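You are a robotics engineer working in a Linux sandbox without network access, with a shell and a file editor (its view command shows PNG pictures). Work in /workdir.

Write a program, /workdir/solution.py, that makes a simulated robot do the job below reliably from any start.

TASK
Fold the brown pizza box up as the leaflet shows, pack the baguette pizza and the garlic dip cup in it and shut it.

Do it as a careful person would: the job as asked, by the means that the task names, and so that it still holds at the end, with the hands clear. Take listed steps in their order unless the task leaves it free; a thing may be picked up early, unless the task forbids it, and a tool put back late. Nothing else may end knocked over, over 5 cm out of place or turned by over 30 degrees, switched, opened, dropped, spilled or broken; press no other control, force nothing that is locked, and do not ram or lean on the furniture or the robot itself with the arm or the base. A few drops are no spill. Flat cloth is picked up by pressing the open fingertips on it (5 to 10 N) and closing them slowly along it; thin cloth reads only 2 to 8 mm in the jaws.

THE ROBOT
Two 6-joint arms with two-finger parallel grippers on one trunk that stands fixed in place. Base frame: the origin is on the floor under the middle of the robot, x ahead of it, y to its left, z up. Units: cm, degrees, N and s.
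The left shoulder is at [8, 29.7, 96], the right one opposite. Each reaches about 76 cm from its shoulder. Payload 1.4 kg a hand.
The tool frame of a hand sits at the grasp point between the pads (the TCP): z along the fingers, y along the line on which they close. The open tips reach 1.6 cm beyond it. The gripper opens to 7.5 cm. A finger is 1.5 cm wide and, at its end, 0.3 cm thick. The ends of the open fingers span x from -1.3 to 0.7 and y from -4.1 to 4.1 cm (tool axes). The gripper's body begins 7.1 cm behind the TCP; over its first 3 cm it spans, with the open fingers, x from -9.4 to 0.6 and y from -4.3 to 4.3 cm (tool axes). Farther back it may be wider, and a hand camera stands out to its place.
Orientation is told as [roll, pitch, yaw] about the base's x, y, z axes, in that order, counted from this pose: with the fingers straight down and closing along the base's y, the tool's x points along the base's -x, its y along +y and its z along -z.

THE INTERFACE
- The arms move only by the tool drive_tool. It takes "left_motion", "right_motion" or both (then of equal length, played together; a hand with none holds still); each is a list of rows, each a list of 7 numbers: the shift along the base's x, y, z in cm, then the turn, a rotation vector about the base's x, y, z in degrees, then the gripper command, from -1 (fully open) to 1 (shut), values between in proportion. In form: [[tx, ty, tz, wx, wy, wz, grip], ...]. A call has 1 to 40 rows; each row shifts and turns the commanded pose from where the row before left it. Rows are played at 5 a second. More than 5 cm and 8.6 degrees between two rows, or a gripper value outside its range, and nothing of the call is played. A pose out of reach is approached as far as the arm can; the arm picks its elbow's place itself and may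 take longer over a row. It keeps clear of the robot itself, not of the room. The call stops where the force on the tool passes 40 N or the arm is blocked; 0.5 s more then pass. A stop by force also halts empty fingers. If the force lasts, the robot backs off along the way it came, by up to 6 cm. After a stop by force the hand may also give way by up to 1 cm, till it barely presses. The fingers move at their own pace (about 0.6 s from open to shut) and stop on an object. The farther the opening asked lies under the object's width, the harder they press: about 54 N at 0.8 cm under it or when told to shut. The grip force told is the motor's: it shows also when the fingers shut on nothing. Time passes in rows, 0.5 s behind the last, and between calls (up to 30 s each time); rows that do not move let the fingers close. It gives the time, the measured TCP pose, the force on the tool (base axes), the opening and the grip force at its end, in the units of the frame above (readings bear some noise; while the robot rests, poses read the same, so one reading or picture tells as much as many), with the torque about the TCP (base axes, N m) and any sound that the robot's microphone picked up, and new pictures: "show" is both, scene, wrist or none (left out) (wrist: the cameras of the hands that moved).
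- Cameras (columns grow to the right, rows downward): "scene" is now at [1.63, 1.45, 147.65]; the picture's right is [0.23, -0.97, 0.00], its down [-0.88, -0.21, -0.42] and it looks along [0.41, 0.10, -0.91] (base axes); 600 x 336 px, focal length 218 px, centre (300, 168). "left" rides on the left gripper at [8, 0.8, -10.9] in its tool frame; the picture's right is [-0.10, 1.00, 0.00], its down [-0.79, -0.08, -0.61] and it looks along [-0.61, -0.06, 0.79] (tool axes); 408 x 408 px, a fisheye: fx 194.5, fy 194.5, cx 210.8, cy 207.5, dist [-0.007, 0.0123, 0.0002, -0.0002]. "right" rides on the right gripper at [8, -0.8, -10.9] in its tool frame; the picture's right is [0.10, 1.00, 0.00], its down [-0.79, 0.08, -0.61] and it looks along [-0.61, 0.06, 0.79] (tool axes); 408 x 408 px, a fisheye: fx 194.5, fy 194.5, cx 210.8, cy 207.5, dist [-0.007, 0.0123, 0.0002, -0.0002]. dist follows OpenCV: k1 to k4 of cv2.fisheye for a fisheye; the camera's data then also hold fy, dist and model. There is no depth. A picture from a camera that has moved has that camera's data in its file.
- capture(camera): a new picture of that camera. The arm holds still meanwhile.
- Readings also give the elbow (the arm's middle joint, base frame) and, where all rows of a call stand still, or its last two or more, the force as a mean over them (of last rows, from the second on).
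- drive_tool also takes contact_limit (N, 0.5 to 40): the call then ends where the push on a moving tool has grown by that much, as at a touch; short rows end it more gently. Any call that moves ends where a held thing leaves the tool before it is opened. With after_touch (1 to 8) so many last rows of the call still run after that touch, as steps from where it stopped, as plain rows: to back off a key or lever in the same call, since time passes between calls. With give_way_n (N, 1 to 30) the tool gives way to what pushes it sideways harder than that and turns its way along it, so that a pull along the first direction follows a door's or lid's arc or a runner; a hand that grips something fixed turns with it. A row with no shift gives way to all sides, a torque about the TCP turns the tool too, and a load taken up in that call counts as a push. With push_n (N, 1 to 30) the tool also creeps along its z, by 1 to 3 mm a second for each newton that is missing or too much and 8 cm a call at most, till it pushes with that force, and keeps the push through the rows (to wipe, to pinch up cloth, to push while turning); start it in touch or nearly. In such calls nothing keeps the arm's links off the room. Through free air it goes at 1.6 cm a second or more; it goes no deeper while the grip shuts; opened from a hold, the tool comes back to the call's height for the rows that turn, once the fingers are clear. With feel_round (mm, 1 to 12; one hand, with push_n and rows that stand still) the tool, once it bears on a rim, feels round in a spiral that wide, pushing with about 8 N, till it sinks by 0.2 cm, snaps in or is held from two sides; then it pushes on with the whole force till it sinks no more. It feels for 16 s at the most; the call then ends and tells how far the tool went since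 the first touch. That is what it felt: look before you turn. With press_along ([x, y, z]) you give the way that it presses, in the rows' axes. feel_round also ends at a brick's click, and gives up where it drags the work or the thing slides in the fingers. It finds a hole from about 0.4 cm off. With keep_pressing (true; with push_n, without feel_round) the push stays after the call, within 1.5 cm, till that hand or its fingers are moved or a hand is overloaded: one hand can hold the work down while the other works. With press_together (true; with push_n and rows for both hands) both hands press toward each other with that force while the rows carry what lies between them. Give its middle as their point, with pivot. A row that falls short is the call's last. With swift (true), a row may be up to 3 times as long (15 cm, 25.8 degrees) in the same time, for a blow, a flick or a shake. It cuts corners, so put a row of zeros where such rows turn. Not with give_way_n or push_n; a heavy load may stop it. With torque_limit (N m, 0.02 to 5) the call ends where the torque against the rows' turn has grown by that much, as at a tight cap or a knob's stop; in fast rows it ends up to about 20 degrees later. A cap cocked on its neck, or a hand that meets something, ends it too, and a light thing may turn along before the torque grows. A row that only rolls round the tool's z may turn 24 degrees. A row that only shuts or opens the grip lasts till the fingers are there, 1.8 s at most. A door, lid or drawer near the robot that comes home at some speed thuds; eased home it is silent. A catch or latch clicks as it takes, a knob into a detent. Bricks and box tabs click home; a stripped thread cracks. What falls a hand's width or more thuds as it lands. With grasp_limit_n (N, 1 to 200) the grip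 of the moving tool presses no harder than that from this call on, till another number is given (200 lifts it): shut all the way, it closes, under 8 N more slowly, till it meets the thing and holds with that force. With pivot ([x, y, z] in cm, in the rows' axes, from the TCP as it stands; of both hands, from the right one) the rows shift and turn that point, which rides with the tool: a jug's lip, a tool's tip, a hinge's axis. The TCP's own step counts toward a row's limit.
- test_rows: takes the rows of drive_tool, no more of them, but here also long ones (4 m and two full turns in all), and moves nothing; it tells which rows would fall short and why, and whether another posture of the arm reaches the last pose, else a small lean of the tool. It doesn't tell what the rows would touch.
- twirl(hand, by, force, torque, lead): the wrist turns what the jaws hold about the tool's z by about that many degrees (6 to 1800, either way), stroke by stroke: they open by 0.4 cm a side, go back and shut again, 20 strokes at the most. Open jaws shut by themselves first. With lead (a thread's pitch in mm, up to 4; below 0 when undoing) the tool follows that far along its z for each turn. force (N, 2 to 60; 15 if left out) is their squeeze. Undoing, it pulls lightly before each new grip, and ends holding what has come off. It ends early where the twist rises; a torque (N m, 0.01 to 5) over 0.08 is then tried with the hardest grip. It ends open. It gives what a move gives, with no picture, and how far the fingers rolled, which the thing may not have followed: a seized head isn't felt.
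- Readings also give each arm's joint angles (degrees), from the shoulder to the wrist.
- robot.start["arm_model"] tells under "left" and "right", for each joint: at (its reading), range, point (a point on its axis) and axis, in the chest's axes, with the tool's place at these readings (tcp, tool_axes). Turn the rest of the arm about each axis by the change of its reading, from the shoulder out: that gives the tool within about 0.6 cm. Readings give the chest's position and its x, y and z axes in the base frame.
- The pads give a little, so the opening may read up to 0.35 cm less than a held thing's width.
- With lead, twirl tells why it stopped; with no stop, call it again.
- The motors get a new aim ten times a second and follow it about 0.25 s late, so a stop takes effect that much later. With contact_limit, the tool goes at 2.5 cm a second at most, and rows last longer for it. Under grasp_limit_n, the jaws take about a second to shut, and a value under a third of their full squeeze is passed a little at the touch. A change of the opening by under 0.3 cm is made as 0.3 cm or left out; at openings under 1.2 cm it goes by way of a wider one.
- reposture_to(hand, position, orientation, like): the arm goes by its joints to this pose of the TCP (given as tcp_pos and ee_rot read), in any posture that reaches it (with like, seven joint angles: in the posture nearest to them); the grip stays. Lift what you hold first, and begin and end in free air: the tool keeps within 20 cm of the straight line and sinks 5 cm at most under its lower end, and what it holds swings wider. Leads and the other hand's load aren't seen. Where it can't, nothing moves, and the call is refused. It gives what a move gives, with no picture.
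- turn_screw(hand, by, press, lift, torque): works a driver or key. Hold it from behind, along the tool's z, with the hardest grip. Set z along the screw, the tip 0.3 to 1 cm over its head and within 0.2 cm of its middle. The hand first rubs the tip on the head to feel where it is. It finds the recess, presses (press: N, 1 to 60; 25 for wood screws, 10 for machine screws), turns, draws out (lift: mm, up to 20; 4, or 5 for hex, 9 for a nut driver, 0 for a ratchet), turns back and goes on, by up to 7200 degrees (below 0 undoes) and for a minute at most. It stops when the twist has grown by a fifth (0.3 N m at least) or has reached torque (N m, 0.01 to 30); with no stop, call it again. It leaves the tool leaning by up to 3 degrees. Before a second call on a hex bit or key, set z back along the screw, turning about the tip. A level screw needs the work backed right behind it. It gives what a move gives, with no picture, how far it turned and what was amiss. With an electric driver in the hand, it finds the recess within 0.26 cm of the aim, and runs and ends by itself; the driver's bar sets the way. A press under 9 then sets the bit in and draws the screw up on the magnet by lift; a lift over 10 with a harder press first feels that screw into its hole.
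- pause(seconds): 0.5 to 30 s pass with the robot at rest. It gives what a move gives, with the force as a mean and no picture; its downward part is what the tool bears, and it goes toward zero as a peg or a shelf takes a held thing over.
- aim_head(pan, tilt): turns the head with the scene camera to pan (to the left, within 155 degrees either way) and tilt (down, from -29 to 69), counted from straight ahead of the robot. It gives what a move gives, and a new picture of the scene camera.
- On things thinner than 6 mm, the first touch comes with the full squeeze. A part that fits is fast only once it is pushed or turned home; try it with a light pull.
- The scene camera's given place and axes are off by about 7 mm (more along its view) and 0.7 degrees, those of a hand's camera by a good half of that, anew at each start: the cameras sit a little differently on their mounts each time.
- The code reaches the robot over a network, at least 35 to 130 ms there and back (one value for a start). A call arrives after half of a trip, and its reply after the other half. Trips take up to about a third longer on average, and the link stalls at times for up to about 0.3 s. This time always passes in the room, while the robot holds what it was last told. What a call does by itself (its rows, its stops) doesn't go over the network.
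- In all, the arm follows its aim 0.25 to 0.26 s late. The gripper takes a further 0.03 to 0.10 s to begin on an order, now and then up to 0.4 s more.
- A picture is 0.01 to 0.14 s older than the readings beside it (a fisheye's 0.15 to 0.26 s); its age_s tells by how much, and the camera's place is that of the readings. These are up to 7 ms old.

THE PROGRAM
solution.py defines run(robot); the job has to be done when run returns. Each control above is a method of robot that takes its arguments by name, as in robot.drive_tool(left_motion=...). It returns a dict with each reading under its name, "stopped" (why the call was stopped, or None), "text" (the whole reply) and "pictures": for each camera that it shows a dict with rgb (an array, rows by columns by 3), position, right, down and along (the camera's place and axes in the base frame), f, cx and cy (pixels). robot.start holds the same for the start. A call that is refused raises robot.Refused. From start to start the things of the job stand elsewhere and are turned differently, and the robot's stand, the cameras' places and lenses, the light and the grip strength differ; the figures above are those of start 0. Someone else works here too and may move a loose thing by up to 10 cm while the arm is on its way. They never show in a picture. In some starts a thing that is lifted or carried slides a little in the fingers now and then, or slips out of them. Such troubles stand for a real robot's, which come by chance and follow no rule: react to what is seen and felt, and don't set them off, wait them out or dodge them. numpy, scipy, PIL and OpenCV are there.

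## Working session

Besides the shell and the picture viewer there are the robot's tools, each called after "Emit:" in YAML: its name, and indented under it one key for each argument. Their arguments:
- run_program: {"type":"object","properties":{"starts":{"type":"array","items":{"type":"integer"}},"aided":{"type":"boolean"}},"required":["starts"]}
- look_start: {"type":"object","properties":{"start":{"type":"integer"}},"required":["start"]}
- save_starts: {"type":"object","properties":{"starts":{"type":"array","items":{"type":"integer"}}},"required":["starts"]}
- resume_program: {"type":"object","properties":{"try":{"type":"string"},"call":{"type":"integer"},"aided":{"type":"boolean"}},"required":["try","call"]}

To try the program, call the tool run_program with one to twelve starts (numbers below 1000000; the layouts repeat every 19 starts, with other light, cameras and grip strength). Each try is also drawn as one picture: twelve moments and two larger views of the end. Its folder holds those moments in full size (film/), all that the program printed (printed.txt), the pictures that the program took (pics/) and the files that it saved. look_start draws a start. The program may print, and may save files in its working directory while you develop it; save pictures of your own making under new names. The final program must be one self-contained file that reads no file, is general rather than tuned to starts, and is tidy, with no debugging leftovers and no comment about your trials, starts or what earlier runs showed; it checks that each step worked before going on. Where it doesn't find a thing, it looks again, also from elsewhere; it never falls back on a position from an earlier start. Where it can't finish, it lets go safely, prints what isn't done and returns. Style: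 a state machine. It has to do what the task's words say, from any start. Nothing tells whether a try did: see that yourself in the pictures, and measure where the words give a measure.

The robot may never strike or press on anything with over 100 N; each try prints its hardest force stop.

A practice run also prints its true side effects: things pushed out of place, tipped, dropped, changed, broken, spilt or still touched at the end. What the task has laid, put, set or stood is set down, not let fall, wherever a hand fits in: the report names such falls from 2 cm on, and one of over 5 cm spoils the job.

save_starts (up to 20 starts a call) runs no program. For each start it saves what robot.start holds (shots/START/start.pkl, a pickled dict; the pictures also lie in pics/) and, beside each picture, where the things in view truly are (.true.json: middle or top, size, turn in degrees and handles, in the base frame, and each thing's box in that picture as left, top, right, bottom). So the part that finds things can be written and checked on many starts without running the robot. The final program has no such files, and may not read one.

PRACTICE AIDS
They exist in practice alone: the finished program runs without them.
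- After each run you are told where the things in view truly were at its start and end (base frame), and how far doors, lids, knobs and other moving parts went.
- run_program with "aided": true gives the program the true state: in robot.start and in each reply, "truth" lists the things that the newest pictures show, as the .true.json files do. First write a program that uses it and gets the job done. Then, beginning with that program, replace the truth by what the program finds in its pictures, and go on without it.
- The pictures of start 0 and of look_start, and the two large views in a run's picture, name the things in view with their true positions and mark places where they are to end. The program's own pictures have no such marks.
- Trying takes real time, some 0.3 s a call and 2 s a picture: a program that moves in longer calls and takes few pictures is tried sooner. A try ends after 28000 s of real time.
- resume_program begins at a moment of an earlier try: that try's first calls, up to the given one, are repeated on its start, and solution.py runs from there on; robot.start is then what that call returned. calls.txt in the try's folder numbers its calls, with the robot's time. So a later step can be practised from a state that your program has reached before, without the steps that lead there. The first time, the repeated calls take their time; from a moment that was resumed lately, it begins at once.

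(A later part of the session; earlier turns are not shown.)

```bash
cd /workdir && cat src/a_head.py src/b_arm.py src/c_box.py
```

```text
"""Folds the pizza box, packs the baguette and the dip cup, and shuts the lid.

Lengths are in cm, angles in degrees, forces in N. A pose is a 4x4 matrix.
The box's frame: u across the box, v from the front wall to the lid, z up from the table.
"""
from collections import namedtuple

import cv2
import numpy as np
from scipy.ndimage import map_coordinates
from scipy.optimize import least_squares
from scipy.spatial.distance import cdist
from scipy.spatial.transform import Rotation

HANDS = ('left', 'right')
X, Y, Z = np.eye(3)


def turn(axis, degrees):
    axis = np.asarray(axis, float)
    x, y, z = axis / np.linalg.norm(axis)
    K = np.array([[0, -z, y], [z, 0, -x], [-y, x, 0]])
    return np.eye(3) + sin(degrees) * K + (1 - cos(degrees)) * K @ K


def sin(degrees):
    return np.sin(np.radians(degrees))


def cos(degrees):
    return np.cos(np.radians(degrees))


def atan(y, x):
    return np.degrees(np.arctan2(y, x))


def unit(v):
    return v / (np.linalg.norm(v, axis=-1, keepdims=True) + 1e-12)


def cross(a, b):
    return np.array([a[1] * b[2] - a[2] * b[1], a[2] * b[0] - a[0] * b[2], a[0] * b[1] - a[1] * b[0]])


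def frame(R, p):
    T = np.eye(4)
    T[:3, :3], T[:3, 3] = R, p
    return T


def inverse(T):
    return frame(T[:3, :3].T, -T[:3, :3].T @ T[:3, 3])


def place(T, points):
    return np.asarray(points, float) @ T[:3, :3].T + T[:3, 3]


def nudge(x):
    """The small move of a rotation vector x[:3] and a shift x[3:]."""
    return frame(Rotation.from_rotvec(x[:3], degrees=True).as_matrix(), x[3:6])


def step_between(A, B):
    """Shift and rotation vector, in the outer axes, that lead from pose A to pose B."""
    return np.r_[B[:3, 3] - A[:3, 3], Rotation.from_matrix(B[:3, :3] @ A[:3, :3].T).as_rotvec(degrees=True)]


# ---------------------------------------------------------------- the arms

SHOULDER = {'left': np.array([6., 30., 96.]), 'right': np.array([6., -30., 96.])}
UPPER, FORE, FORE_BEND, WRIST, HAND_LEN, HAND_OFF = 26.4, 25.22, 13.76, 7.4, 16.62, 4.41
JOINT_STIFFNESS = np.radians([80., 80, 80, 10, 10, 10])  # N m per degree
TIP, OPEN = 1.6, 7.5
FINGERS_DOWN = np.diag([-1., 1, -1])
Links = namedtuple('Links', 'tool axes points')


def joints_of(hand, T):
    """The six joint angles for a tool pose; out of reach, the arm is stretched."""
    R = T[:3, :3]
    W = T[:3, 3] - R @ [HAND_OFF, 0, HAND_LEN] - SHOULDER[hand]
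    q1 = atan(W[1], W[0])
    out, side = np.array([cos(q1), sin(q1), 0]), np.array([-sin(q1), cos(q1), 0])
    across = R[:, 2] @ side
    d = unit(R[:, 2] - across * side)
    k = cross(d, side)
    J = W - WRIST * d - 2 * out
    span = np.hypot(J @ out, J[2])
    bend = np.degrees(np.arccos(np.clip((span ** 2 - UPPER ** 2 - FORE ** 2) / (2 * UPPER * FORE), -1, 1)))
    q2 = atan(J @ out, J[2]) - atan(FORE * sin(bend), UPPER + FORE * cos(bend))
    q3 = bend + FORE_BEND
    q4 = 180 - atan(d @ out, -d[2]) - q2 - q3
    q5 = np.degrees(np.arcsin(np.clip(across, -1, 1)))
    q6 = atan(R[:, 1] @ k, -R[:, 0] @ k)
    return np.array([q1, q2, q3, q4, q5, q6])


def leeway(q):
    """The least margin to a joint's limit or to the stretched elbow."""
    return min(q[2] - FORE_BEND - 8, 175 - q[2], 88 - abs(q[3]), 88 - abs(q[4]), 118 - abs(q[5]))


def links_of(hand, q):
    """The tool pose and the joints' axes at these joint angles."""
    out, side = np.array([cos(q[0]), sin(q[0]), 0]), np.array([-sin(q[0]), cos(q[0]), 0])
    fore, pitch = q[1] + q[2] - FORE_BEND, 180 - q[1] - q[2] - q[3]
    S = SHOULDER[hand] + 2 * out
    E = S + UPPER * (sin(q[1]) * out + cos(q[1]) * Z)
    J = E + FORE * (sin(fore) * out + cos(fore) * Z)
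    d = sin(pitch) * out - cos(pitch) * Z
    W, k = J + WRIST * d, cross(d, side)
    z = cos(q[4]) * d + sin(q[4]) * side
    x = -cos(q[5]) * k + sin(q[5]) * cross(k, z)
    tool = frame(np.array([x, cross(z, x), z]).T, W + HAND_OFF * x + HAND_LEN * z)
    return Links(tool, np.array([Z, side, side, side, k, z]), np.array([SHOULDER[hand], S, E, J, W, W]))


def torques(links, force, at):
    return (np.cross(at - links.points, force) * links.axes).sum(1) / 100


def weight_torques(links):
    _, S, E, J, W, _ = links.points
    total = np.zeros(6)
    for weight, at, carried_by in ((10, place(links.tool, [-3.5, 0, -12]), 6), (4, W, 4),
                                   (10, (E + 2 * J) / 3, 3), (15, (S + 2 * E) / 3, 2)):
        total[:carried_by] += torques(links, -weight * Z, at)[:carried_by]
    return total


class Arm:
    """Relates where the tool is read to where it truly is.

    The errors are six joint offsets, the mount's tilt (2) and shift (3), the give of the
    elbow and of the wrist under load, and the turn (3) and shift (3) of the camera on its mount.
    """
    USUAL = np.r_[np.zeros(11), .2, .45, np.zeros(6)]
    SPREAD = np.r_[1, 1.5, 1.5, 3, 1.5, 2, 1, 1, 1.2, .6, .4, .15, .25, .35, .35, .35, .25, .25, .35]

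    def __init__(self, hand):
        self.hand = hand
        self.errors = self.USUAL.copy()

    def _mount(self, errors):
        S = SHOULDER[self.hand]
        return frame(np.eye(3), S) @ nudge(np.r_[errors[6:8], 0, errors[8:11]]) @ frame(np.eye(3), -S)

    @staticmethod
    def _give(errors):
        return np.array([0, 0, errors[11], errors[12], errors[12], errors[12]])

    def true_pose(self, read, load=0., errors=None):
        errors = self.errors if errors is None else errors
        q = joints_of(self.hand, read)
        links = links_of(self.hand, q)
        bent = links_of(self.hand, q + errors[:6] + self._give(errors) * (weight_torques(links) + load)).tool
        return self._mount(errors) @ bent @ inverse(links.tool) @ read

    def command(self, T, force=None, at=None):
        """Joint angles to ask for so that the tool is truly at T and exerts `force` at the point `at`."""
        back = inverse(self._mount(self.errors))
        q = joints_of(self.hand, back @ T)
        links, give = links_of(self.hand, q), self._give(self.errors)
        q = q - self.errors[:6] - give * weight_torques(links)
        if force is not None:
            q = q + torques(links, force, place(back, at)) * (1 / JOINT_STIFFNESS + give)
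        return q


def hand_balls(width):
    """Spheres (x, y, z, radius) in the tool's frame that cover the gripper and its camera."""
    balls = [(x, y, -7.8, 1.3) for x in (-8.2, -5.7, -3.1, -.5) for y in (-3.2, -1.1, 1.1, 3.2)]
    balls += [(-4.4, 0, z, 3.2) for z in (-10.5, -13, -15.5)]
    balls += [(x, 0, -12, .9) for x in (0, 1.5, 3, 4.5, 6)] + [(8.6, 0, -11.8, 2.2)]
    finger = ((-.7, 1.1, -5.8, 1.4), (-3, 1.1, -5.8, 1.4), (-5.3, 1.1, -5.8, 1.4), (-7.8, 1.1, -6.2, 1.5),
              (-.4, .8, -3.4, 1), (-2.2, .8, -3.4, 1), (-4, .7, -3.6, .9), (-.2, .5, -1.6, .7),
              (-1.4, .5, -1.6, .7), (-2.5, .5, -1.9, .6), (0, .3, -.2, .5), (-1.2, .3, -.2, .5))
    balls += [(x, s * (width / 2 + y), z, r) for s in (-1, 1) for x, y, z, r in finger]
    return np.array(balls)


def arm_balls(hand, q, width):
    """Spheres over the hand and wrist, and spheres over the upper arm and forearm."""
    links = links_of(hand, q)
    _, S, E, J, W, _ = links.points
    side, k = links.axes[1], links.axes[4]
    balls = hand_balls(width)
    wrist = [[*(J + 1.5 * side), 4], [*(J - 1.5 * side), 4], [*(W + 3.5 * k), 3.8], [*(W + 8 * k), 4.2], [*W, 3.6]]
    knee = E + 6 * (sin(q[1] + q[2] - 90) * cross(side, Z) + cos(q[1] + q[2] - 90) * Z)
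    t = np.linspace(0, 1, 6)[:, None]
    return (np.vstack([np.c_[place(links.tool, balls[:, :3]), balls[:, 3]], wrist]),
            np.vstack([np.c_[S + t * (E - S), 4.5 + 1.5 * t], np.c_[knee + t * (J - knee), 5.2 - 1.4 * t]]))


def trunk_gap(balls):
    """Clearance from the robot's own platform and mast."""
    platform = np.hypot(np.maximum(balls[:, 0] - 16.5, 0), np.maximum(balls[:, 2] - 89, 0))
    mast = np.hypot(balls[:, 0], balls[:, 1]) - 13
    return (np.minimum(platform, mast) - balls[:, 3]).min()


def gap(A, B):
    return (cdist(A[:, :3], B[:, :3]) - A[:, None, 3] - B[None, :, 3]).min(initial=99.)


Goal = namedtuple('Goal', 'pose width force at', defaults=(None, None, None))


class Body:
    """Drives the two arms to true poses and keeps the newest readings."""

    def __init__(self, robot):
        self.robot, self.reading = robot, robot.start
        self.arms = {hand: Arm(hand) for hand in HANDS}
        self.aim = {hand: self.read_pose(hand) for hand in HANDS}
        self.opening = {hand: min(self.width(hand), OPEN) for hand in HANDS}

    def read_pose(self, hand):
        R = Rotation.from_euler('xyz', self.reading[hand + '_ee_rot'], degrees=True).as_matrix()
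        return frame(R @ FINGERS_DOWN, self.reading[hand + '_tcp_pos'])

    def pose(self, hand):
        read = self.read_pose(hand)
        load = (joints_of(hand, read) - joints_of(hand, self.aim[hand])) * JOINT_STIFFNESS
        return self.arms[hand].true_pose(read, load)

    def joints(self, hand):
        return joints_of(hand, self.pose(hand))

    def balls(self, hand):
        return np.vstack(arm_balls(hand, self.joints(hand), self.width(hand)))

    def width(self, hand):
        return self.reading[hand + '_gripper_width']

    def squeeze(self, hand):
        return self.reading[hand + '_grasp_force']

    def force(self, hand):
        return np.array(self.reading[hand + '_force'])

    def _row(self, hand, step):
        return [*map(float, step), float(np.clip(1 - 2 * self.opening[hand] / OPEN, -1, 1))]

    def _rows(self, hand, goals, speed, spin):
        rows = []
        for goal in goals:
            target = self.aim[hand]
            if goal.pose is not None:
                target = links_of(hand, self.arms[hand].command(goal.pose, goal.force, goal.at)).tool
            step = step_between(self.aim[hand], target)
            n = int(max(np.linalg.norm(step[:3]) / speed, np.linalg.norm(step[3:]) / spin)) + 1
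            self.aim[hand] = target
            if goal.width is not None:
                self.opening[hand] = goal.width
            rows += [self._row(hand, step / n)] * n
        return rows

    def play(self, rows, wait=0, look=False, **options):
        """Plays rows for one or both hands; tells whether all were played."""
        n = max(map(len, rows.values())) + wait
        rows = {hand: r + [self._row(hand, np.zeros(6))] * (n - len(r)) for hand, r in rows.items()}
        for first in range(0, n, 40):
            motions = {hand + '_motion': r[first:first + 40] for hand, r in rows.items()}
            if look and first + 40 >= n:
                options['show'] = 'wrist'
            self.reading = self.robot.drive_tool(**motions, **options)
            short = [h for h in rows if self.reading['stopped'] or h + ' hand out of reach' in self.reading['text']]
            for hand in short:
                self.aim[hand] = self.read_pose(hand)
            if short:
                return False
        return True

    def strayed(self, hand):
        """In free air: tells whether the tool rests off its aim, and then counts on from where it is."""
        off = step_between(self.aim[hand], self.read_pose(hand))
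        if np.linalg.norm(off[:3]) < .7 and np.linalg.norm(off[3:]) < 2.2:
            return False
        self.aim[hand] = self.read_pose(hand)
        return True

    def move(self, hand, *goals, speed=2., spin=7., **options):
        return self.play({hand: self._rows(hand, goals, speed, spin)}, **options)


# ---------------------------------------------------------------- the box and the bench

CARD = .3
Panel = namedtuple('Panel', 'parent crease axis outline')


def _mirrored(points):
    return [(-u, v) for u, v in points[::-1]]


def _whole(half):
    return half + _mirrored(half)


def _cut_pattern():
    """Each panel with its parent, a point on its crease, the axis of its fold and its outline in the flat blank."""
    panels = {
        'base': Panel(None, None, None, _whole([(9.05, -9.55), (9.05, 9.55)])),
        'front': Panel('base', (0, -9.55), (-1, 0), _whole([(9.05, -13.87), (9.05, -9.55)])),
        'top': Panel('front', (0, -13.87), (-1, 0), _whole([(8.7, -14.55), (8.7, -13.87)])),
        'inner': Panel('top', (0, -14.55), (-1, 0), _whole(
            [(3.3, -18.53), (3.6, -18.83), (6.4, -18.83), (6.7, -18.53), (8.4, -18.53), (8.7, -14.55)])),
        'back': Panel('base', (0, 9.55), (1, 0), _whole([(9.05, 9.55), (9.05, 13.87)])),
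        'lid': Panel('back', (0, 13.87), (1, 0), _whole([(8.58, 13.87), (8.58, 32.)])),
        'flap': Panel('lid', (0, 32.), (1, 0), _whole([(7.95, 32.), (6.85, 35.35)]))}
    for s, tag in ((1, '+'), (-1, '-')):
        put = list if s > 0 else _mirrored
        panels['side' + tag] = Panel('base', (9.05 * s, 0), (0, -s), put(
            [(9.05, -9.22), (13.35, -9.22), (13.35, 9.22), (9.05, 9.22)]))
        panels['fear' + tag] = Panel('side' + tag, (0, -9.22), (-1, 0), put(
            [(9.33, -14.67), (12.1, -14.67), (13.08, -12.7), (13.08, -9.22), (9.33, -9.22)]))
        panels['bear' + tag] = Panel('side' + tag, (0, 9.22), (1, 0), put(
            [(9.33, 9.22), (13.08, 9.22), (13.08, 12.2), (12.1, 14.09), (9.33, 14.09)]))
        panels['wing' + tag] = Panel('lid', (8.58 * s, 0), (0, -s), put(
            [(8.58, 14.4), (9.8, 15.05), (10.8, 16.2), (11.93, 18.25), (11.93, 29.85), (8.58, 31.2)]))
    return panels


PANELS = _cut_pattern()


def panel_frames(angles):
    """For each panel the move from the flat blank to its folded place, in the box's frame."""
    frames = {'base': np.eye(4)}
    for name, panel in PANELS.items():
        if panel.parent:
            R, at = turn([*panel.axis, 0], angles[name]), np.array([*panel.crease, CARD / 2])
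            frames[name] = frames[panel.parent] @ frame(R, at - R @ at)
    return frames


def _scatter(outline, pitch=1.2):
    """Points over a panel's mid-plane and along its rim."""
    rim = np.array(outline, np.float32)
    points = [a + (b - a) * t for a, b in zip(rim, np.roll(rim, -1, 0))
              for t in np.arange(0, 1, pitch / max(np.linalg.norm(b - a), pitch))]
    (u0, v0), (u1, v1) = rim.min(0), rim.max(0)
    points += [(u, v) for u in np.arange(u0, u1, pitch) for v in np.arange(v0, v1, pitch)
               if cv2.pointPolygonTest(rim, (float(u), float(v)), True) > .4]
    return np.c_[points, np.full(len(points), CARD / 2)]


SCATTER = {name: _scatter(panel.outline) for name, panel in PANELS.items()}


class Scene:
    """What is known of the bench and the things on it."""

    def __init__(self):
        self.table = 74.
        self.box = None
        self.angles = {name: 0. for name in PANELS if name != 'base'}
        self.clutter = np.zeros((0, 4))

    def box_balls(self, without=()):
        """Spheres over the parts of the box that stand off the table."""
        frames = panel_frames(self.angles)
        points = np.vstack([place(frames[name], SCATTER[name]) for name in PANELS if name not in without])
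        points = points[points[:, 2] > .7]
        return np.c_[place(self.box, points), np.full(len(points), CARD / 2)]

    def obstacles(self, without=()):
        return np.vstack([self.box_balls(without), self.clutter])
```

```bash
cd /workdir && cat src/f_moves.py src/g_fold.py src/h_ears.py src/i_front.py
```

```text
# ---------------------------------------------------------------- moving about

NOTHING = np.zeros((0, 4))


class Setback(Exception):
    """A step did not go as planned; the state machine looks again and retries."""


def other(hand):
    return HANDS[hand == 'left']


def grip_axes(closing, lean=0., roll=0., flip=1):
    """Tool axes with the fingers down and closing along the level direction `closing`.

    The hand then rolls about that direction and leans towards it; `flip` picks the camera's side.
    """
    along = unit(np.asarray(closing, float))
    aside = cross(Z, along)
    return turn(aside, lean) @ turn(along, roll) @ np.array([flip * aside, flip * along, -Z]).T


class Mover:
    """Judges poses and takes a hand through free air."""
    PARKED = {'left': np.array([50., -10, 100, 70, 0, 0]), 'right': np.array([-50., -10, 100, 70, 0, 0])}

    def __init__(self, body, scene):
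        self.body, self.scene = body, scene

    def clearance(self, hand, q, width, obstacles):
        """Free space round the arm; the fingers may come down to the table."""
        hand_part, arm_part = arm_balls(hand, q, width)
        balls = np.vstack([hand_part, arm_part])
        bulky = balls[balls[:, 3] > 1]
        return min(gap(balls, obstacles), trunk_gap(hand_part) + 1, (bulky[:, 2] - bulky[:, 3]).min() - self.scene.table)

    def ease(self, hand, goals, obstacles, enough=-np.inf, snug=NOTHING):
        """How well the arm can do these goals: above 0 it can, and 1 is with room to spare.

        The fingers may come close to what is `snug`.
        """
        arm, worst, width = self.body.arms[hand], 1., OPEN
        for goal in goals:
            width = width if goal.width is None else goal.width
            free, loaded = arm.command(goal.pose), arm.command(goal.pose, goal.force, goal.at)
            worst = min(worst, (leeway(free) - 1) / 20, (leeway(loaded) - 1) / 20, (23 - abs(loaded - free).max()) / 6)
            if worst > enough:
                q = joints_of(hand, goal.pose)
                worst = min(worst, (self.clearance(hand, q, width, obstacles) - .3) / 2,
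                            4 * gap(arm_balls(hand, q, width)[0], snug))
            if worst <= enough:
                break
        return worst

    def choose(self, options, obstacles, snug=NOTHING):
        """The best of the options (hand, goals, cost, tag), with its ease; None where none can be done."""
        best, best_score = None, -np.inf
        for option in sorted(options, key=lambda o: o[2]):
            hand, goals, cost, _ = option
            if 1 - cost <= best_score:
                break
            ease = self.ease(hand, goals, obstacles, max(best_score + cost, 0), snug)
            if ease > 0 and ease - cost > best_score:
                best, best_score = option, ease - cost
        return best

    def _route(self, hand, start, end, width, obstacles):
        """Joint angles from start to end, over the lowest arch that is clear."""
        ends = min(self.clearance(hand, q, width, obstacles) for q in (start, end))
        for rise in (0, 3, 6, 10, 15, 20):
            corners = [start]
            for q in (start, end) if rise else ():
                lifted = frame(np.eye(3), rise * Z) @ links_of(hand, q).tool
                high = joints_of(hand, lifted)
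                high[2], high[3] = max(high[2], FORE_BEND + 12), np.clip(high[3], -85, 85)
                corners.append(high)
            corners.append(end)
            route = [a + (b - a) * t for a, b in zip(corners, corners[1:])
                     for t in np.linspace(0, 1, int((abs(b - a) / [3, 3, 4, 6, 6, 8]).max()) + 2)[1:]]
            lowest = min(links_of(hand, q).tool[2, 3] for q in (start, end))
            if all(self.clearance(hand, q, width, obstacles) >= min(ends - .3, 2)
                   and links_of(hand, q).tool[2, 3] >= min(lowest - .3, self.scene.table + 6) for q in route):
                return route
        return None

    def travel(self, hand, pose, width=None, look=False, may_shoo=True):
        """Takes the hand through free air to a pose, moving the other arm aside if it is in the way."""
        body, end = self.body, joints_of(hand, pose)
        for _ in range(4):
            obstacles = np.vstack([self.scene.obstacles(), body.balls(other(hand))])
            span = max(body.width(hand), width or 0)
            route = None
            if gap(np.vstack(arm_balls(hand, end, span)), body.balls(other(hand))) > 1:
                route = self._route(hand, body.joints(hand), end, span, obstacles)
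            if route is None and may_shoo:
                self.park(other(hand))
                may_shoo = False
                continue
            if route is None:
                raise Setback('no free way for the %s hand' % hand)
            goals = [Goal(links_of(hand, q).tool, width) for q in route]
            if body.move(hand, *goals, speed=4.5, spin=8.4, wait=2, look=look) and not body.strayed(hand):
                return
        raise Setback('the %s hand does not get to its place' % hand)

    def park(self, hand):
        self.travel(hand, links_of(hand, self.PARKED[hand]).tool, may_shoo=False)


# ---------------------------------------------------------------- creasing a flap that lies on the table

Flap = namedtuple('Flap', 'middle outward length spread panels')
FLAPS = {'inner': Flap((0, -14.2), (0, -1), 4.33, 1.9, ('top', 'inner')),
         'flap': Flap((0, 32.), (0, 1), 3.35, 3, ('flap',))}
for _s, _tag in ((1, '+'), (-1, '-')):
    FLAPS['side' + _tag] = Flap((9.05 * _s, 0), (_s, 0), 4.3, 3.5, ('side' + _tag,))
    FLAPS['wing' + _tag] = Flap((8.58 * _s, 23.5), (_s, 0), 3.35, 3, ('wing' + _tag,))


class Stroke:
    """One bend of a flap by one hand.

    The inner fingertip pins the card to the table behind the crease. The outer finger takes the
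    flap's edge, and the hand leans inwards about the inner tip while the jaws close. A flat flap
    is lifted by friction alone, so it takes a few strokes, each from the bend that the last one left.
    """

    def __init__(self, box, flap, bend, goal, along, roll, flip, most_lean=28.):
        self.length, self.bend, self.roll, self.flip, self.most_lean = flap.length, bend, roll, flip, most_lean
        self.out = box[:3, :3] @ [*flap.outward, 0]
        self.crease = place(box, [*flap.middle, CARD]) + along * cross(Z, self.out)
        self.flat = bend < 11
        stiff = bend < 4.5 and len(flap.panels) == 1
        self.inset = 1. if stiff else min(6.9 - self.length * cos(bend), self.length * (.8 if bend < 44 else 1.3))
        self.inset = min(self.inset, 2.3) if self.flat else self.inset
        self.lean, self.skew = (-atan(CARD, self.length + self.inset) if self.flat else 0.), 0.
        self.end = min(goal, 30. if stiff else 60. if bend < 18 else 110. if bend < 44 else
                       132. if self.inset < self.length + .5 else 180.)
        self.squeeze = 15. if stiff else 12.
        self.tip = self.crease - self.inset * self.out
        self.last = self.lean, self.start_width()

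    def goal(self, lean, width, lift=0., down=0., inward=0., share=0., opening=None):
        """The hand with its inner tip `lift` over its place; the press acts at `share` of the way to the outer tip."""
        R = grip_axes(self.out, -lean - self.skew, self.roll, self.flip)
        across, at = self.flip * R[:, 1], self.tip + lift * Z
        return Goal(frame(R, at + across * width / 2 - TIP * R[:, 2]), width if opening is None else opening,
                    -down * Z - inward * self.out, at + share * width * across)

    def anchor(self, pose, width):
        """Counts on from where the inner tip has come down; two tips down also tell the hand's true lean."""
        self.tip = place(pose, [0, -self.flip * width / 2, TIP])
        self.inset = (self.crease - self.tip) @ self.out
        if self.flat:
            self.skew = np.clip(atan(self.flip * pose[2, 1], 1) + atan(CARD, width), -3, 3)

    def width_at(self, bend, lean):
        if bend - lean < 90:
            return self.length * cos(bend - lean) + self.inset * cos(lean) + CARD / 2 * sin(bend - lean)
        return (self.inset * sin(bend) + CARD) / sin(bend - lean)

    def lean_at(self, bend):
        """The lean at which the flap's edge stays on the same spot of the outer pad."""
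        leans = np.linspace(-5, 60, 131)
        overlap = self.length * sin(bend - leans) - self.inset * sin(leans)
        first = self.length * sin(self.bend - self.lean) - self.inset * sin(self.lean)
        return np.interp(-first, -overlap, leans)

    def start_width(self):
        return min(OPEN, self.width_at(self.bend, self.lean) + .9)

    def hover(self):
        return self.goal(self.lean, self.start_width(), lift=self.length * sin(self.bend) + 1.5)

    def landing(self):
        width = self.start_width()
        return [self.goal(self.lean, width, lift=1), self.goal(self.lean, width),
                self.goal(self.lean, width, down=18, share=.5 if self.flat else 0)]

    def taking(self):
        width = self.width_at(self.bend, self.lean)
        return [self.goal(self.lean, self.start_width(), down=23, inward=4, share=.25 * self.flat),
                self.goal(self.lean, width, down=23, inward=4, share=.25 * self.flat, opening=width - 1.2 * (self.bend < 35))]

    def bending(self):
        goals = []
        for bend in np.r_[[self.bend] * 3 * (self.bend < 18), np.linspace(self.bend, self.end, 9)[1:]]:
            lean = self.lean_at(bend) if self.bend < 44 else self.most_lean * min(1, (bend - self.bend) / 40)
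            if lean > self.most_lean + 2 and self.bend < 18:
                break
            lean = min(lean, self.most_lean)
            width, over = self.width_at(bend, lean), np.clip((bend - 115) / 35, 0, 1)
            goals.append(self.goal(lean, width, down=26 - 3 * over, inward=(5.5 if self.flat else 4.5) * (1 - .5 * over),
                                   share=-.15 + .85 * over, opening=max(width - (1.3 if self.bend < 18 else .6), 0)))
        self.last = lean, width
        return goals

    def leaving(self):
        """The tip keeps the card pinned until the flap has sprung back."""
        lean, width = self.last
        wide = min(OPEN, width + 4.5)
        opening = [self.goal(lean * (1 - .6 * t), width + (wide - width) * t, down=20) for t in (.25, .5, .75, 1, 1)]
        return opening + [self.goal(.4 * lean, wide), self.goal(.2 * lean, wide, lift=self.length + 1.5)]

# ---------------------------------------------------------------- pushing with shut fingers while the other hand holds

FINGER_HULL = np.array([(x, s * (.3 + .28 * up), TIP - up) for up in np.arange(0, 4.5, .25)
                        for x in np.linspace(.6, -.6 - .9 * up, 4) for s in (-1, 1)])


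def tip_goal(R, tip, force=None, width=0.):
    return Goal(frame(R, tip - TIP * R[:, 2]), width, force, tip)


def free_axes(towards, leans):
    """Tool axes for shut fingers, leaning towards each of some level directions, with a cost for the lean."""
    for direction in towards:
        for lean in leans:
            for yaw in range(0, 360, 30):
                yield turn(cross(Z, direction), lean) @ grip_axes(turn(Z, yaw) @ Y), lean / 100


def blend(R0, R1, t):
    return Rotation.from_rotvec(np.clip(t, 0, 1) * Rotation.from_matrix(R1 @ R0.T).as_rotvec()).as_matrix() @ R0


class EarSweep:
    """Shut fingertips take an ear round its crease, turning from the axes R0 to R1 on the way.

    At first they must push low and far out, or the soft side tips inwards and the ear digs into the card.
    """

    def __init__(self, scene, ear, end, R0, R1):
        s, e = (1 if ear[-1] == '+' else -1), (1 if ear[0] == 'b' else -1)
        side = scene.box @ panel_frames(scene.angles)['side' + ear[-1]]
        self.root = place(side, [10.2 * s, 9.22 * e, CARD / 2])
        self.along, self.inward, self.up = e * side[:3, 1], side[:3, 2], s * side[:3, 0]
        self.length = 4.87 if e > 0 else 5.45
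        self.first, self.end, self.R0, self.R1 = scene.angles[ear], end, R0, R1

    def touch(self, bend):
        """Axes, fingertip and push at this bend, and the height of the touch over its distance from the crease."""
        R = blend(self.R0, self.R1, (bend - 85) / 50)
        ray, normal = cos(bend) * self.along + sin(bend) * self.inward, cos(bend) * self.inward - sin(bend) * self.along
        radius = self.length - np.interp(bend, [80, 140], [1.3, 1.8])
        points = (FINGER_HULL - [0, 0, TIP]) @ R.T @ np.array([ray, self.up, normal]).T + [radius, 0, 0]
        points = points[(points[:, 1] < 2.9) & (points[:, 0] < self.length)]
        out, height, stand_off = points[np.argmax(points[:, 2] - .03 * points[:, 1])]
        return R, self.root + radius * ray - (stand_off + CARD / 2) * normal, normal, (height + 1) / max(out, .5)

    def tipping(self):
        return np.mean([self.touch(bend)[3] for bend in (10, 35, 60, 85)])

    def goal(self, bend, clear=0., lift=0., push=0.):
        R, tip, normal, _ = self.touch(bend)
        return tip_goal(R, tip - clear * normal + lift * Z, push * normal)

    def starting(self):
        return [self.goal(self.first, 1.2, 4.5), self.goal(self.first, 1.2)] + [
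            self.goal(bend, push=2) for bend in np.linspace(self.first, 85, 7)[1:]]

    def ending(self):
        return [self.goal(bend, push=2) for bend in np.linspace(85, self.end, 5)[1:]]

    def leaving(self):
        return [self.goal(self.end - 30), self.goal(self.end - 65, .5), self.goal(self.end - 65, .5, 5)]

# ---------------------------------------------------------------- the front wall

class Roll:
    """One hand raises the front wall and rolls the inner wall over it.

    Shut fingers slip under the inner wall's lifted edge and sweep it up. The jaws then open, so
    that one finger backs the front wall while the other turns the inner wall down and presses it home.
    """

    def __init__(self, box, roll, flip):
        self.box, self.roll, self.flip = box, roll, flip

    def goal(self, tip, lean, width=0., force=(0, 0), opening=None):
        """The inner fingertip at (v, z) = `tip`, the hand leaning outwards."""
        R = grip_axes(self.box[:3, 1], -lean, self.roll, self.flip)
        at = place(self.box, [0, *tip])
        return Goal(frame(R, at - self.flip * R[:, 1] * width / 2 - TIP * R[:, 2]), width if opening is None else opening,
                    self.box[:3, :3] @ [0, *force], at)

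    @staticmethod
    def on_inner_wall(front, over, off, radius=2.2):
        """A point `off` outside the inner wall, and the way to push there."""
        top = min(.65 * over, 90)
        point = np.array([-9.55, CARD / 2])
        for length, bend in ((4.32, front), (.68, front + top), (radius, front + over)):
            point = point + length * np.array([-cos(bend), sin(bend)])
        push = np.array([sin(front + over), cos(front + over)])
        return point - off * push, push

    def landing(self):
        return [self.goal((-20.2, height), 45) for height in (7, 1.3)] + [self.goal((-19.8, .3), 45), self.goal((-17.7, .3), 45, force=(2, 0))]

    def raising(self):
        goals = []
        for front in np.linspace(5, 90, 9):
            tip, push = self.on_inner_wall(front, 38, .3 + max(0, 45 - front) / 40, np.interp(front, [5, 50], [2.8, 2.1]))
            goals.append(self.goal(tip, 45, np.interp(front, [25, 70], [0, 4.4]), 4 * push))
        return goals

    def turning(self):
        goals = []
        for over, lean, width in ((45, 44, 4.4), (55, 41, 4.3), (65, 37, 4.2), (78, 32, 4.1), (95, 24, 3.9), (115, 13, 3.5),
                                  (135, 4, 2.9), (155, -2, 2.2), (170, -2, 1.6)):
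            tip, push = self.on_inner_wall(90, over, .25, np.interp(over, [78, 135], [2.1, 2.7]))
            held = np.clip((over - 90) / 30, 0, 1)
            force = min(9, over / 7) * push
            goals.append(self.goal(tip, lean, width, (force[0] * (1 - held) + 4 * held, force[1])))
        return goals
```

```bash
cd /workdir && cat devkit.py x3.py r.py mk.sh L
```

```text
# ---- dev only
import pickle, os, builtins
def print(*a): builtins.print(*a,file=open('log.txt','a'))
f2=lambda a,n=2: ' '.join(f'{x:.{n}f}' for x in np.ravel(a))
SHORT={'left side':'side-','right side':'side+','left front ear':'fear-','right front ear':'fear+','left back ear':'bear-','right back ear':'bear+','front wall':'front','wall top':'top','inner wall':'inner','back wall':'back','lid':'lid','left lid wing':'wing-','right lid wing':'wing+','lid flap':'flap'}
class Spy:
    """wraps the robot: counts calls, keeps truth, prints oddities"""
    def __init__(s,robot,n=0):
        s.r=robot; s.n=n; s.Refused=robot.Refused; s.start=robot.start; s.ang={}; s.T={}; s.take(robot.start)
    def take(s,r):
        t=r.get('truth') or []
        if isinstance(t,dict): t=t['things']
        for a in t:
            n=a['name'].replace('brown pizza box ',''); s.T[n]=a
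            if n in SHORT: s.ang[SHORT[n]]=a['now']
    def box(s):
        b=s.T['brown pizza box']; return frame(turn(Z,b['yaw']),[*b['centre'][:2],74])
    def __getattr__(s,k):
        f=getattr(s.r,k)
        def g(**a):
            B=s.box(); r=f(**a); s.n+=1; s.take(r); d=step_between(B,s.box())
            if np.hypot(*d[:2])>.25 or abs(d[5])>1.2: print(f'  #{s.n} box moved',f2(d[[0,1,5]],1))
            for l in r.get('text','').split('\n'):
                if k!='capture' and not l.startswith(('t:','left_','right_','chest','head','left joints','right joints','stops so')): print(f'  #{s.n} !',l[:140])
            return r
        return g
    def state(s,keys=None):
        b=s.T['brown pizza box']; old=getattr(s,'old',{}) if 'old' in vars(s) else {}; s.old=dict(s.ang)
        keys=keys.split() if keys else [k for k,v in s.ang.items() if abs(v-old.get(k,0))>.9]
        return f"#{s.n} "+' '.join(f'{k}={s.ang[k]:.0f}' for k in keys)+(f" z {b['centre'][2]:.1f}" if b['centre'][2]>74.25 else '')
def save(tag,spy,job):
    keep=dict(aim=job.body.aim,opening=job.body.opening,errors={h:a.errors for h,a in job.body.arms.items()},scene={k:(tuple(v) if hasattr(v,'_fields') else v) for k,v in vars(job.scene).items()})
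    pickle.dump((spy.n,spy.ang,spy.T,keep),open(f'state_{tag}.pkl','wb')); print('SAVED',tag,'at call',spy.n)
def restore(run,tag,spy,job):
    spy.n,spy.ang,spy.T,keep=pickle.load(open(f'/workdir/runs/{run}/state_{tag}.pkl','rb')); spy.take(spy.start)
    job.body.aim,job.body.opening=keep['aim'],keep['opening']; vars(job.scene).update(keep['scene'])
    for h,e in keep['errors'].items(): job.body.arms[h].errors=e
class Dev:
    def __init__(s,robot,start='025_start9'):
        s.spy=Spy(robot); s.body=Body(s.spy); s.scene=Scene(); s.mover=Mover(s.body,s.scene)
        E=pickle.load(open('/workdir/errors.pkl','rb'))
        if robot.start['t']==0 and s.spy.box()[1,3]<10: start=[k[0] for k in E if '14' in k[0]][0]
        for h in HANDS: s.body.arms[h].errors=E[start,h]
        s.see()
    def see(s): s.scene.box=s.spy.box(); s.scene.angles.update(s.spy.ang)
    def tr(s,h,tag,st=None):
        b=s.body; o=f'  {tag}'; T=b.pose(h)
        if st:
            q=[place(T,[0,k*st.flip*b.width(h)/2,TIP])-st.crease for k in (-1,1)]; o+=f' in {f2([q[0]@st.out,q[0][2]])} out {f2([q[1]@st.out,q[1][2]])} t {atan(T[:3,2]@st.out,-T[2,2]):.0f} F {f2([-b.force(h)@st.out,-b.force(h)[2]],0)}'
        else: o+=f' tip {f2(place(inverse(s.scene.box)@T,[0,0,TIP]),1)} F {f2(-b.force(h)@s.scene.box[:3,:3],0)}'
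        print(o,f'w {b.width(h):.2f} g {b.squeeze(h):.0f}',s.spy.state())
import time
class Job(Dev):
    slow=0
    def own(s,h):
        return unit((SHOULDER[h]-s.scene.box[:3,3])*[1,1,0])
    def plan_hold(s,h,spots,force,avoid):
        sv=(1 if h=='left' else -1)*s.scene.box[:3,1]; opts=[]
        for k,(u,v) in enumerate(spots):
            p=place(s.scene.box,[u,v,CARD])
            for R,c in free_axes([sv,s.own(h)],(20,35)):
                opts.append((h,[tip_goal(R,p+6*Z),tip_goal(R,p,force)],c+.1*k,(R,p)))
        return s.mover.choose(opts,np.vstack([s.scene.obstacles(),avoid]))
    def hold(s,o,force):
        h,(R,p)=o[0],o[3]
        s.mover.travel(h,o[1][0].pose,0.)
        s.body.move(h,tip_goal(R,p+Z),speed=2.5); s.body.move(h,tip_goal(R,p),tip_goal(R,p,force),speed=.7,wait=1); s.tr(h,'hold')
    def release(s,o):
        h,(R,p)=o[0],o[3]; s.body.move(h,tip_goal(R,p),tip_goal(R,p+6*Z),speed=2)
    def swept(s,h,goals):
        return np.vstack([np.vstack(arm_balls(h,joints_of(h,g.pose),g.width)) for g in goals])
    def ears(s,names,h,end):
        t=time.time(); sv=(1 if h=='left' else -1); plans={}; sc=s.scene
        for ear in names:
            su=(1 if ear[-1]=='+' else -1)*sc.box[:3,0]; vv=sv*sc.box[:3,1]
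            cands=list(free_axes([vv,unit(vv+su),su,s.own(h)],(10,20,30))); opts=[]
            obs=sc.obstacles((ear,'side'+ear[-1])); snug=sc.box_balls([p for p in PANELS if p!='side'+ear[-1]])
            for R,c in cands:
                e=EarSweep(sc,ear,end,R,R); g=e.starting(); opts.append((h,[g[1],g[-1]],c+2*e.tipping()+.3*(R[:,2]@vv>-.1),R))
            o0=s.mover.choose(opts,obs,snug); R0=o0[3]; opts=[]
            for R,c in cands:
                by=np.degrees(Rotation.from_matrix(R@R0.T).magnitude())
                if by<110: e=EarSweep(sc,ear,end,R0,R); opts.append((h,e.ending()[::-2],by/200+e.touch(end)[3]/3+.3*(R[:,2]@vv>-.1),R))
            o1=s.mover.choose(opts,obs,snug); plans[ear]=(o0[1]+o1[1],R0,o1[3])
        avoid=np.vstack([s.swept(h,o[0]) for o in plans.values()])
        hold=s.plan_hold(other(h),[(0,-4*sv),(0,-7*sv)],-20*Z,avoid); print('planned',round(time.time()-t,1))
        s.hold(hold,-20*Z)
        for ear in names:
            s.see(); e=EarSweep(sc,ear,end,*plans[ear][1:]); go=e.starting(); print(ear,f2(e.R0[:,2],1),'|',f2(e.R0[:,0],1),'->',f2(e.R1[:,2],1),'|',f2(e.R1[:,0],1),'touch',f2([e.touch(b)[3] for b in (10,35,60,85,end)],1))
            s.mover.travel(h,go[0].pose,0.,may_shoo=False)
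            s.body.move(h,*go[1:],speed=1.2); s.tr(h,'mid')
            if s.slow:
                for g in e.ending(): s.body.move(h,g,speed=1.2,look=True); s.tr(h,'want '+f2(place(inverse(sc.box),g.at),1)+' q '+f2(joints_of(h,s.body.aim[h]),0)+' dq '+f2(joints_of(h,s.body.aim[h])-joints_of(h,s.body.read_pose(h)),0))
            s.body.move(h,*e.ending()[3*s.slow:],speed=1.2,wait=3); s.tr(h,'end')
            s.body.move(h,*e.leaving(),speed=2,wait=1,look=True); s.tr(h,'left')
        s.release(hold)
    def crease(s,name,want,goal,hold=3,most=8):
        flap=FLAPS[name]; b=s.body; last=None
        for n in range(most):
            s.see(); bend=sum(s.scene.angles[p] for p in flap.panels)
            if bend>=want: return
            opts=[]
            for h in HANDS:
                for flip in (1,-1):
                    for roll in (0,-15,15,-28,28):
                        for al in (0,-flap.spread,flap.spread):
                            st=Stroke(s.scene.box,flap,bend,goal,al,roll,flip)
                            opts.append((h,[st.hover(),st.landing()[-1],*st.bending()[::-3]],abs(roll)/70+abs(al)/25+.15*((h,flip)!=last),(st,al)))
            o=s.mover.choose(opts,s.scene.obstacles(flap.panels+(('fear+','fear-','bear+','bear-') if name[0]=='s' else ())))
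            if o is None: print('NO OPTION',name); return
            h,(st,al)=o[0],o[3]; last=h,st.flip
            print('STROKE',name,round(bend),h,st.flip,st.roll,al,f'a {st.inset:.1f} end {st.end:.0f}')
            s.mover.travel(h,st.hover().pose,st.start_width())
            b.move(h,*st.landing()[:1],speed=2.5); ok=b.move(h,*st.landing()[1:],speed=.6,wait=1)
            st.anchor(b.pose(h),b.width(h))
            ok=ok and b.move(h,*st.taking(),speed=.6,wait=4,grasp_limit_n=8)
            if st.flat: s.tr(h,'take',st)
            if st.bend<30 and b.squeeze(h)>4: st.inset=b.width(h)+.1-st.length*cos(st.bend); st.tip=place(b.pose(h),[0,-st.flip*b.width(h)/2,TIP])
            if ok:
                b.move(h,*st.bending(),speed=1.3,spin=3.5,wait=hold if st.end>140 else 3,grasp_limit_n=st.squeeze); s.tr(h,'bend',st)
            b.move(h,*st.leaving(),speed=2,wait=1,look=True)
    def front(s):
        s.see(); b=s.body; opts=[]; h='right'
        for flip in (1,-1):
            for roll in (0,-15,15,-28,28):
                r=Roll(s.scene.box,roll,flip); opts.append((h,[r.landing()[0],r.landing()[-1],r.raising()[-1],*r.turning()[::2]],abs(roll)/70,r))
        o=s.mover.choose(opts,s.scene.obstacles(('front','top','inner','fear+','fear-'))); r=o[3]; print('ROLL',r.flip,r.roll)
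        F=-26*Z-4*s.scene.box[:3,1]
        hold=s.plan_hold('left',[(0,4),(0,7)],F,s.swept(h,o[1])); s.hold(hold,F); s.see(); r.box=s.scene.box
        def tr(tag):
            T=inverse(s.scene.box)@b.pose(h); q=[place(T,[0,k*r.flip*b.width(h)/2,TIP])[1:] for k in (-1,1)]
            print(' ',tag,'L',f2(q[0],1),'U',f2(q[1],1),f't {atan(T[1,2],-T[2,2]):.0f} F',f2((-b.force(h)@s.scene.box[:3,:3])[1:],0),f'w {b.width(h):.2f} g {b.squeeze(h):.0f}',s.spy.state('front top inner fear- fear+ side- side+'))
        g=r.landing(); s.mover.travel(h,g[0].pose,0.,may_shoo=False); b.move(h,g[1]); b.move(h,*g[2:],speed=.7,wait=2,look=True); tr('land')
        g=r.raising()
        for k in range(0,9,3): b.move(h,*g[k:k+3],speed=1,spin=3,wait=1,look=k==6); tr('raise')
        g=r.turning()
        for a,e in ((0,3),(3,4),(4,5),(5,6),(6,7),(7,8),(8,9)): b.move(h,*g[a:e],speed=.8,spin=3,wait=2,look=e in (4,6,9),grasp_limit_n=25); tr('turn')
        b.move(h,r.goal((-8.7,1.6),0,1,(3,0),opening=0),wait=5,look=True,grasp_limit_n=40); tr('pinch')
        b.move(h,r.goal((-8.7,1.6),0,1,opening=5),wait=3); b.move(h,r.goal((-8.7,8),0,1,opening=5),look=True); tr('left')
        s.release(hold)
def run(robot):
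    j=Job(robot); restore('033_start14','a',j.spy,j); j.see()
    j.mover.park('left')
    j.ears(('fear-','fear+'),'right',146)
    j.mover.park('right');j.mover.park('left')
    j.ears(('bear-','bear+'),'left',150); j.mover.park('left')
    if min(j.spy.ang['fear-'],j.spy.ang['fear+'])<55: return
    j.crease('inner',13,165,3,4); j.mover.park('right'); j.mover.park('left'); save('b',j.spy,j); print(j.spy.state('side- side+ fear- fear+ bear- bear+ top inner'))
    j.front(); save('c',j.spy,j)
#!/bin/sh
cat src/*.py devkit.py "$@" > solution.py && python3 -c "import solution"
#!/bin/sh
date; for f in $(ls -d runs/$(ls runs | tail -1 | cut -c1-3)_*); do echo "== $f"; cut -c1-${W:-150} $f/log.txt | tail -${1:-70}; done
```

```bash
cd /workdir && ./L 45; ls runs/036_start14 runs/036_start14/pics | head -60; cat crop.py sheet.py
```

```text
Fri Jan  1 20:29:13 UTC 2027
== runs/036_start14
planned 0.9
  hold tip 0.2 3.9 0.3 F -1 1 -22 w 0.00 g 5 #66 side-=86 bear-=-9 fear-=-9 side+=89 bear+=-22 fear+=-22
fear- 0.2 0.2 -0.9 | -0.5 0.9 0.1 -> -0.0 0.2 -1.0 | -0.5 0.9 0.2 touch 0.3 0.3 0.3 0.3 0.3
  mid tip -5.1 -9.7 1.9 F 3 3 -1 w 0.00 g 42 #68 fear-=91
  end tip -7.4 -6.6 1.5 F 1 1 -0 w 0.00 g 43 #69 side-=81 fear-=152
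  left tip -5.6 -11.2 6.4 F 0 0 1 w 0.00 g 42 #70 fear-=79
fear+ 0.3 0.4 -0.9 | -0.5 0.8 0.1 -> 0.3 0.4 -0.9 | -0.5 0.8 0.1 touch 0.6 0.4 0.2 0.3 0.3
  mid tip 4.7 -9.7 1.5 F -1 1 -0 w 0.00 g 42 #72 side+=86 fear+=91
  end tip 7.5 -6.1 2.5 F 1 1 0 w 0.00 g 42 #73 side+=80 fear+=158
  left tip 4.9 -11.2 6.0 F -0 0 0 w 0.00 g 42 #74 fear+=82
planned 0.6
  hold tip 0.4 -3.9 0.5 F -2 1 -21 w 0.00 g 42 #80 
bear- 0.0 -0.3 -0.9 | -0.0 -0.9 0.3 -> 0.0 -0.3 -0.9 | -0.5 -0.8 0.3 touch 0.9 0.8 0.3 0.3 0.4
  mid tip -6.3 10.2 1.8 F -0 -1 0 w 0.00 g 5 #82 side-=85 bear-=88
  end tip -8.2 7.1 1.4 F -1 0 1 w 0.00 g 5 #83 side-=80 bear-=172
  left tip -6.4 10.9 6.5 F 0 -0 0 w 0.00 g 5 #84 bear-=91
bear+ 0.0 -0.5 -0.9 | -1.0 -0.0 -0.0 -> 0.3 -0.2 -0.9 | -0.5 -0.9 0.0 touch 0.9 0.3 0.3 0.2 0.5
  mid tip 5.4 9.5 1.5 F -0 -0 1 w 0.00 g 5 #86 side+=82 bear+=93
  end tip 7.8 6.6 1.8 F -0 -1 -0 w 0.00 g 5 #87 side+=78 bear+=165
  left tip 5.3 10.5 6.3 F 1 0 1 w 0.00 g 5 #88 bear+=85
STROKE inner 0 right -1 15 0 a 2.3 end 60
  take in -2.92 0.39 out 4.12 0.13 t -2 F -3 -22 w 7.04 g 5 #94 
  bend in -2.78 0.15 out 2.65 2.96 t 27 F -5 -26 w 6.11 g 9 #95 inner=16 top=28
STROKE inner 10 right -1 0 -1.9 a 2.3 end 60
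  take in -2.40 0.09 out 4.33 -0.15 t -2 F -2 -22 w 6.73 g 5 #100 inner=1 top=9
  bend in -2.25 0.01 out 2.81 2.72 t 28 F -3 -26 w 5.74 g 9 #101 inner=17 top=37
SAVED b at call 104
#104 side-=80 side+=78 fear-=79 fear+=82 bear-=91 bear+=85 top=14 inner=2
ROLL 1 0
  hold tip -0.1 3.6 0.3 F -1 -4 -26 w 0.00 g 5 #107 
  land L -17.8 0.5 U -17.8 0.5 t 46 F 3 0 w 0.00 g 0 #110 front=-0 top=14 inner=3 fear-=79 fear+=82 side-=80 side+=78
  raise L -15.4 4.9 U -15.4 4.9 t 47 F 4 2 w 0.00 g 0 #111 front=20 top=32 inner=12 fear-=79 fear+=82 side-=80 side+=78
  raise L -13.8 4.5 U -11.6 6.9 t 46 F 3 -1 w 3.29 g 0 #112 front=59 top=28 inner=10 fear-=82 fear+=82 side-=80 side+=78
  raise L -11.1 3.9 U -8.0 7.0 t 45 F 2 -2 w 4.40 g 0 #113 front=90 top=26 inner=9 fear-=93 fear+=93 side-=80 side+=78
  turn L -10.3 3.5 U -7.0 6.0 t 37 F 1 -7 w 4.15 g 1 #114 front=93 top=45 inner=13 fear-=108 fear+=106 side-=80 side+=78
  turn L -10.3 3.4 U -6.8 5.7 t 32 F 1 -7 w 4.15 g 2 #115 front=93 top=55 inner=14 fear-=107 fear+=108 side-=80 side+=80
  turn L -10.3 4.0 U -6.8 5.6 t 24 F 1 -10 w 3.88 g 1 #116 front=93 top=56 inner=14 fear-=107 fear+=108 side-=80 side+=80
  turn L -10.0 4.5 U -6.6 5.3 t 14 F 4 -10 w 3.47 g 0 #117 front=93 top=62 inner=16 fear-=109 fear+=109 side-=82 side+=82
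  turn L -9.6 4.7 U -6.6 5.1 t 6 F 6 -10 w 3.04 g 0 #118 front=92 top=66 inner=16 fear-=109 fear+=110 side-=83 side+=83
  turn L -8.8 5.0 U -6.6 5.0 t 1 F 4 -9 w 2.17 g 0 #119 front=92 top=68 inner=16 fear-=110 fear+=110 side-=84 side+=84
  turn L -8.3 5.1 U -6.5 5.2 t 1 F 4 -9 w 1.74 g 0 #120 front=92 top=69 inner=16 fear-=110 fear+=110 side-=85 side+=84
  pinch L -7.4 5.0 U -7.4 5.0 t 3 F 1 -9 w 0.00 g 33 #121 front=91 top=74 inner=12 fear-=108 fear+=108 side-=86 side+=86
  left L -12.1 8.0 U -7.1 7.9 t -0 F 2 0 w 4.96 g 0 #123 front=48 top=43 inner=6 fear-=82 fear+=83 side-=84 side+=86
SAVED c at call 124
runs/036_start14:
calls.txt
film
film.png
log.txt
pics
printed.txt
solution.py
state_b.pkl
state_c.pkl

runs/036_start14/pics:
089_left.json
089_left.png
099_right.json
099_right.png
104_right.json
104_right.png
117_left.json
117_left.png
122_left.json
122_left.png
131_right.json
131_right.png
138_right.json
138_right.png
148_right.json
148_right.png
151_right.json
151_right.png
153_right.json
153_right.png
155_right.json
155_right.png
159_right.json
159_right.png
160_right.json
160_right.png
162_right.json
162_right.png
import sys,glob,cv2,numpy as np,os
# crop.py cam first last cols scale [x0 y0 x1 y1]  (last run; picture turned 180)
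run=sorted(glob.glob('runs/*'))[-1]; cam=sys.argv[1]; a,b,cols=map(int,sys.argv[2:5]); s=float(sys.argv[5]); c=list(map(int,sys.argv[6:10])) or [100,160,310,290]
ims=[]
for f in sorted(glob.glob(f'{run}/pics/*{cam}.png'))[a:b]:
    im=cv2.imread(f)
    if cam!='scene': im=cv2.rotate(im,cv2.ROTATE_180)
    im=im[c[1]:c[3],c[0]:c[2]]; im=np.clip(im*(225/np.percentile(im,98)),0,255).astype(np.uint8)
    im=cv2.resize(im,None,fx=s,fy=s,interpolation=cv2.INTER_CUBIC); cv2.putText(im,os.path.basename(f)[:3],(4,16),0,.55,(0,255,255),2); ims.append(im)
while len(ims)%cols: ims.append(ims[0]*0)
cv2.imwrite('view/a.png',np.vstack([np.hstack(ims[i:i+cols]) for i in range(0,len(ims),cols)]))
import sys,glob,cv2,numpy as np,os
# sheet.py run cols scale pattern...   (run: number or 'last')
run=sorted(glob.glob('runs/*'))[-1] if sys.argv[1]=='last' else glob.glob(f'runs/{int(sys.argv[1]):03d}_*')[0]
cols=int(sys.argv[2]); s=float(sys.argv[3]); fs=[]
for p in sys.argv[4:]:
    if ':' in p:
        cam,a,b,*st=p.split(':'); g=[f for f in sorted(glob.glob(f'{run}/pics/*{cam}.png')) if int(a)<=int(os.path.basename(f).split('_')[0])<=int(b)]
        fs+=g[::int(st[0]) if st else 1]
    else: fs+=sorted(glob.glob(f'{run}/{p}'))
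ims=[]
for f in fs:
    im=cv2.imread(f)
    if im.shape[:2]==(408,408): im=cv2.rotate(im,cv2.ROTATE_180)[70:]
    g=np.percentile(im,95); im=np.clip(im*(215/max(g,1)),0,255).astype(np.uint8)
    im=cv2.resize(im,None,fx=s,fy=s,interpolation=cv2.INTER_CUBIC); cv2.putText(im,os.path.basename(f)[:-4],(4,16),0,.55,(0,255,255),2); ims.append(im)
H=max(i.shape[0] for i in ims);W=max(i.shape[1] for i in ims)
ims=[np.pad(i,((0,H-i.shape[0]),(0,W-i.shape[1]),(0,0))) for i in ims]
while len(ims)%cols: ims.append(ims[0]*0)
cv2.imwrite('view/a.png',np.vstack([np.hstack(ims[i:i+cols]) for i in range(0,len(ims),cols)])); print(run,len(fs))
```

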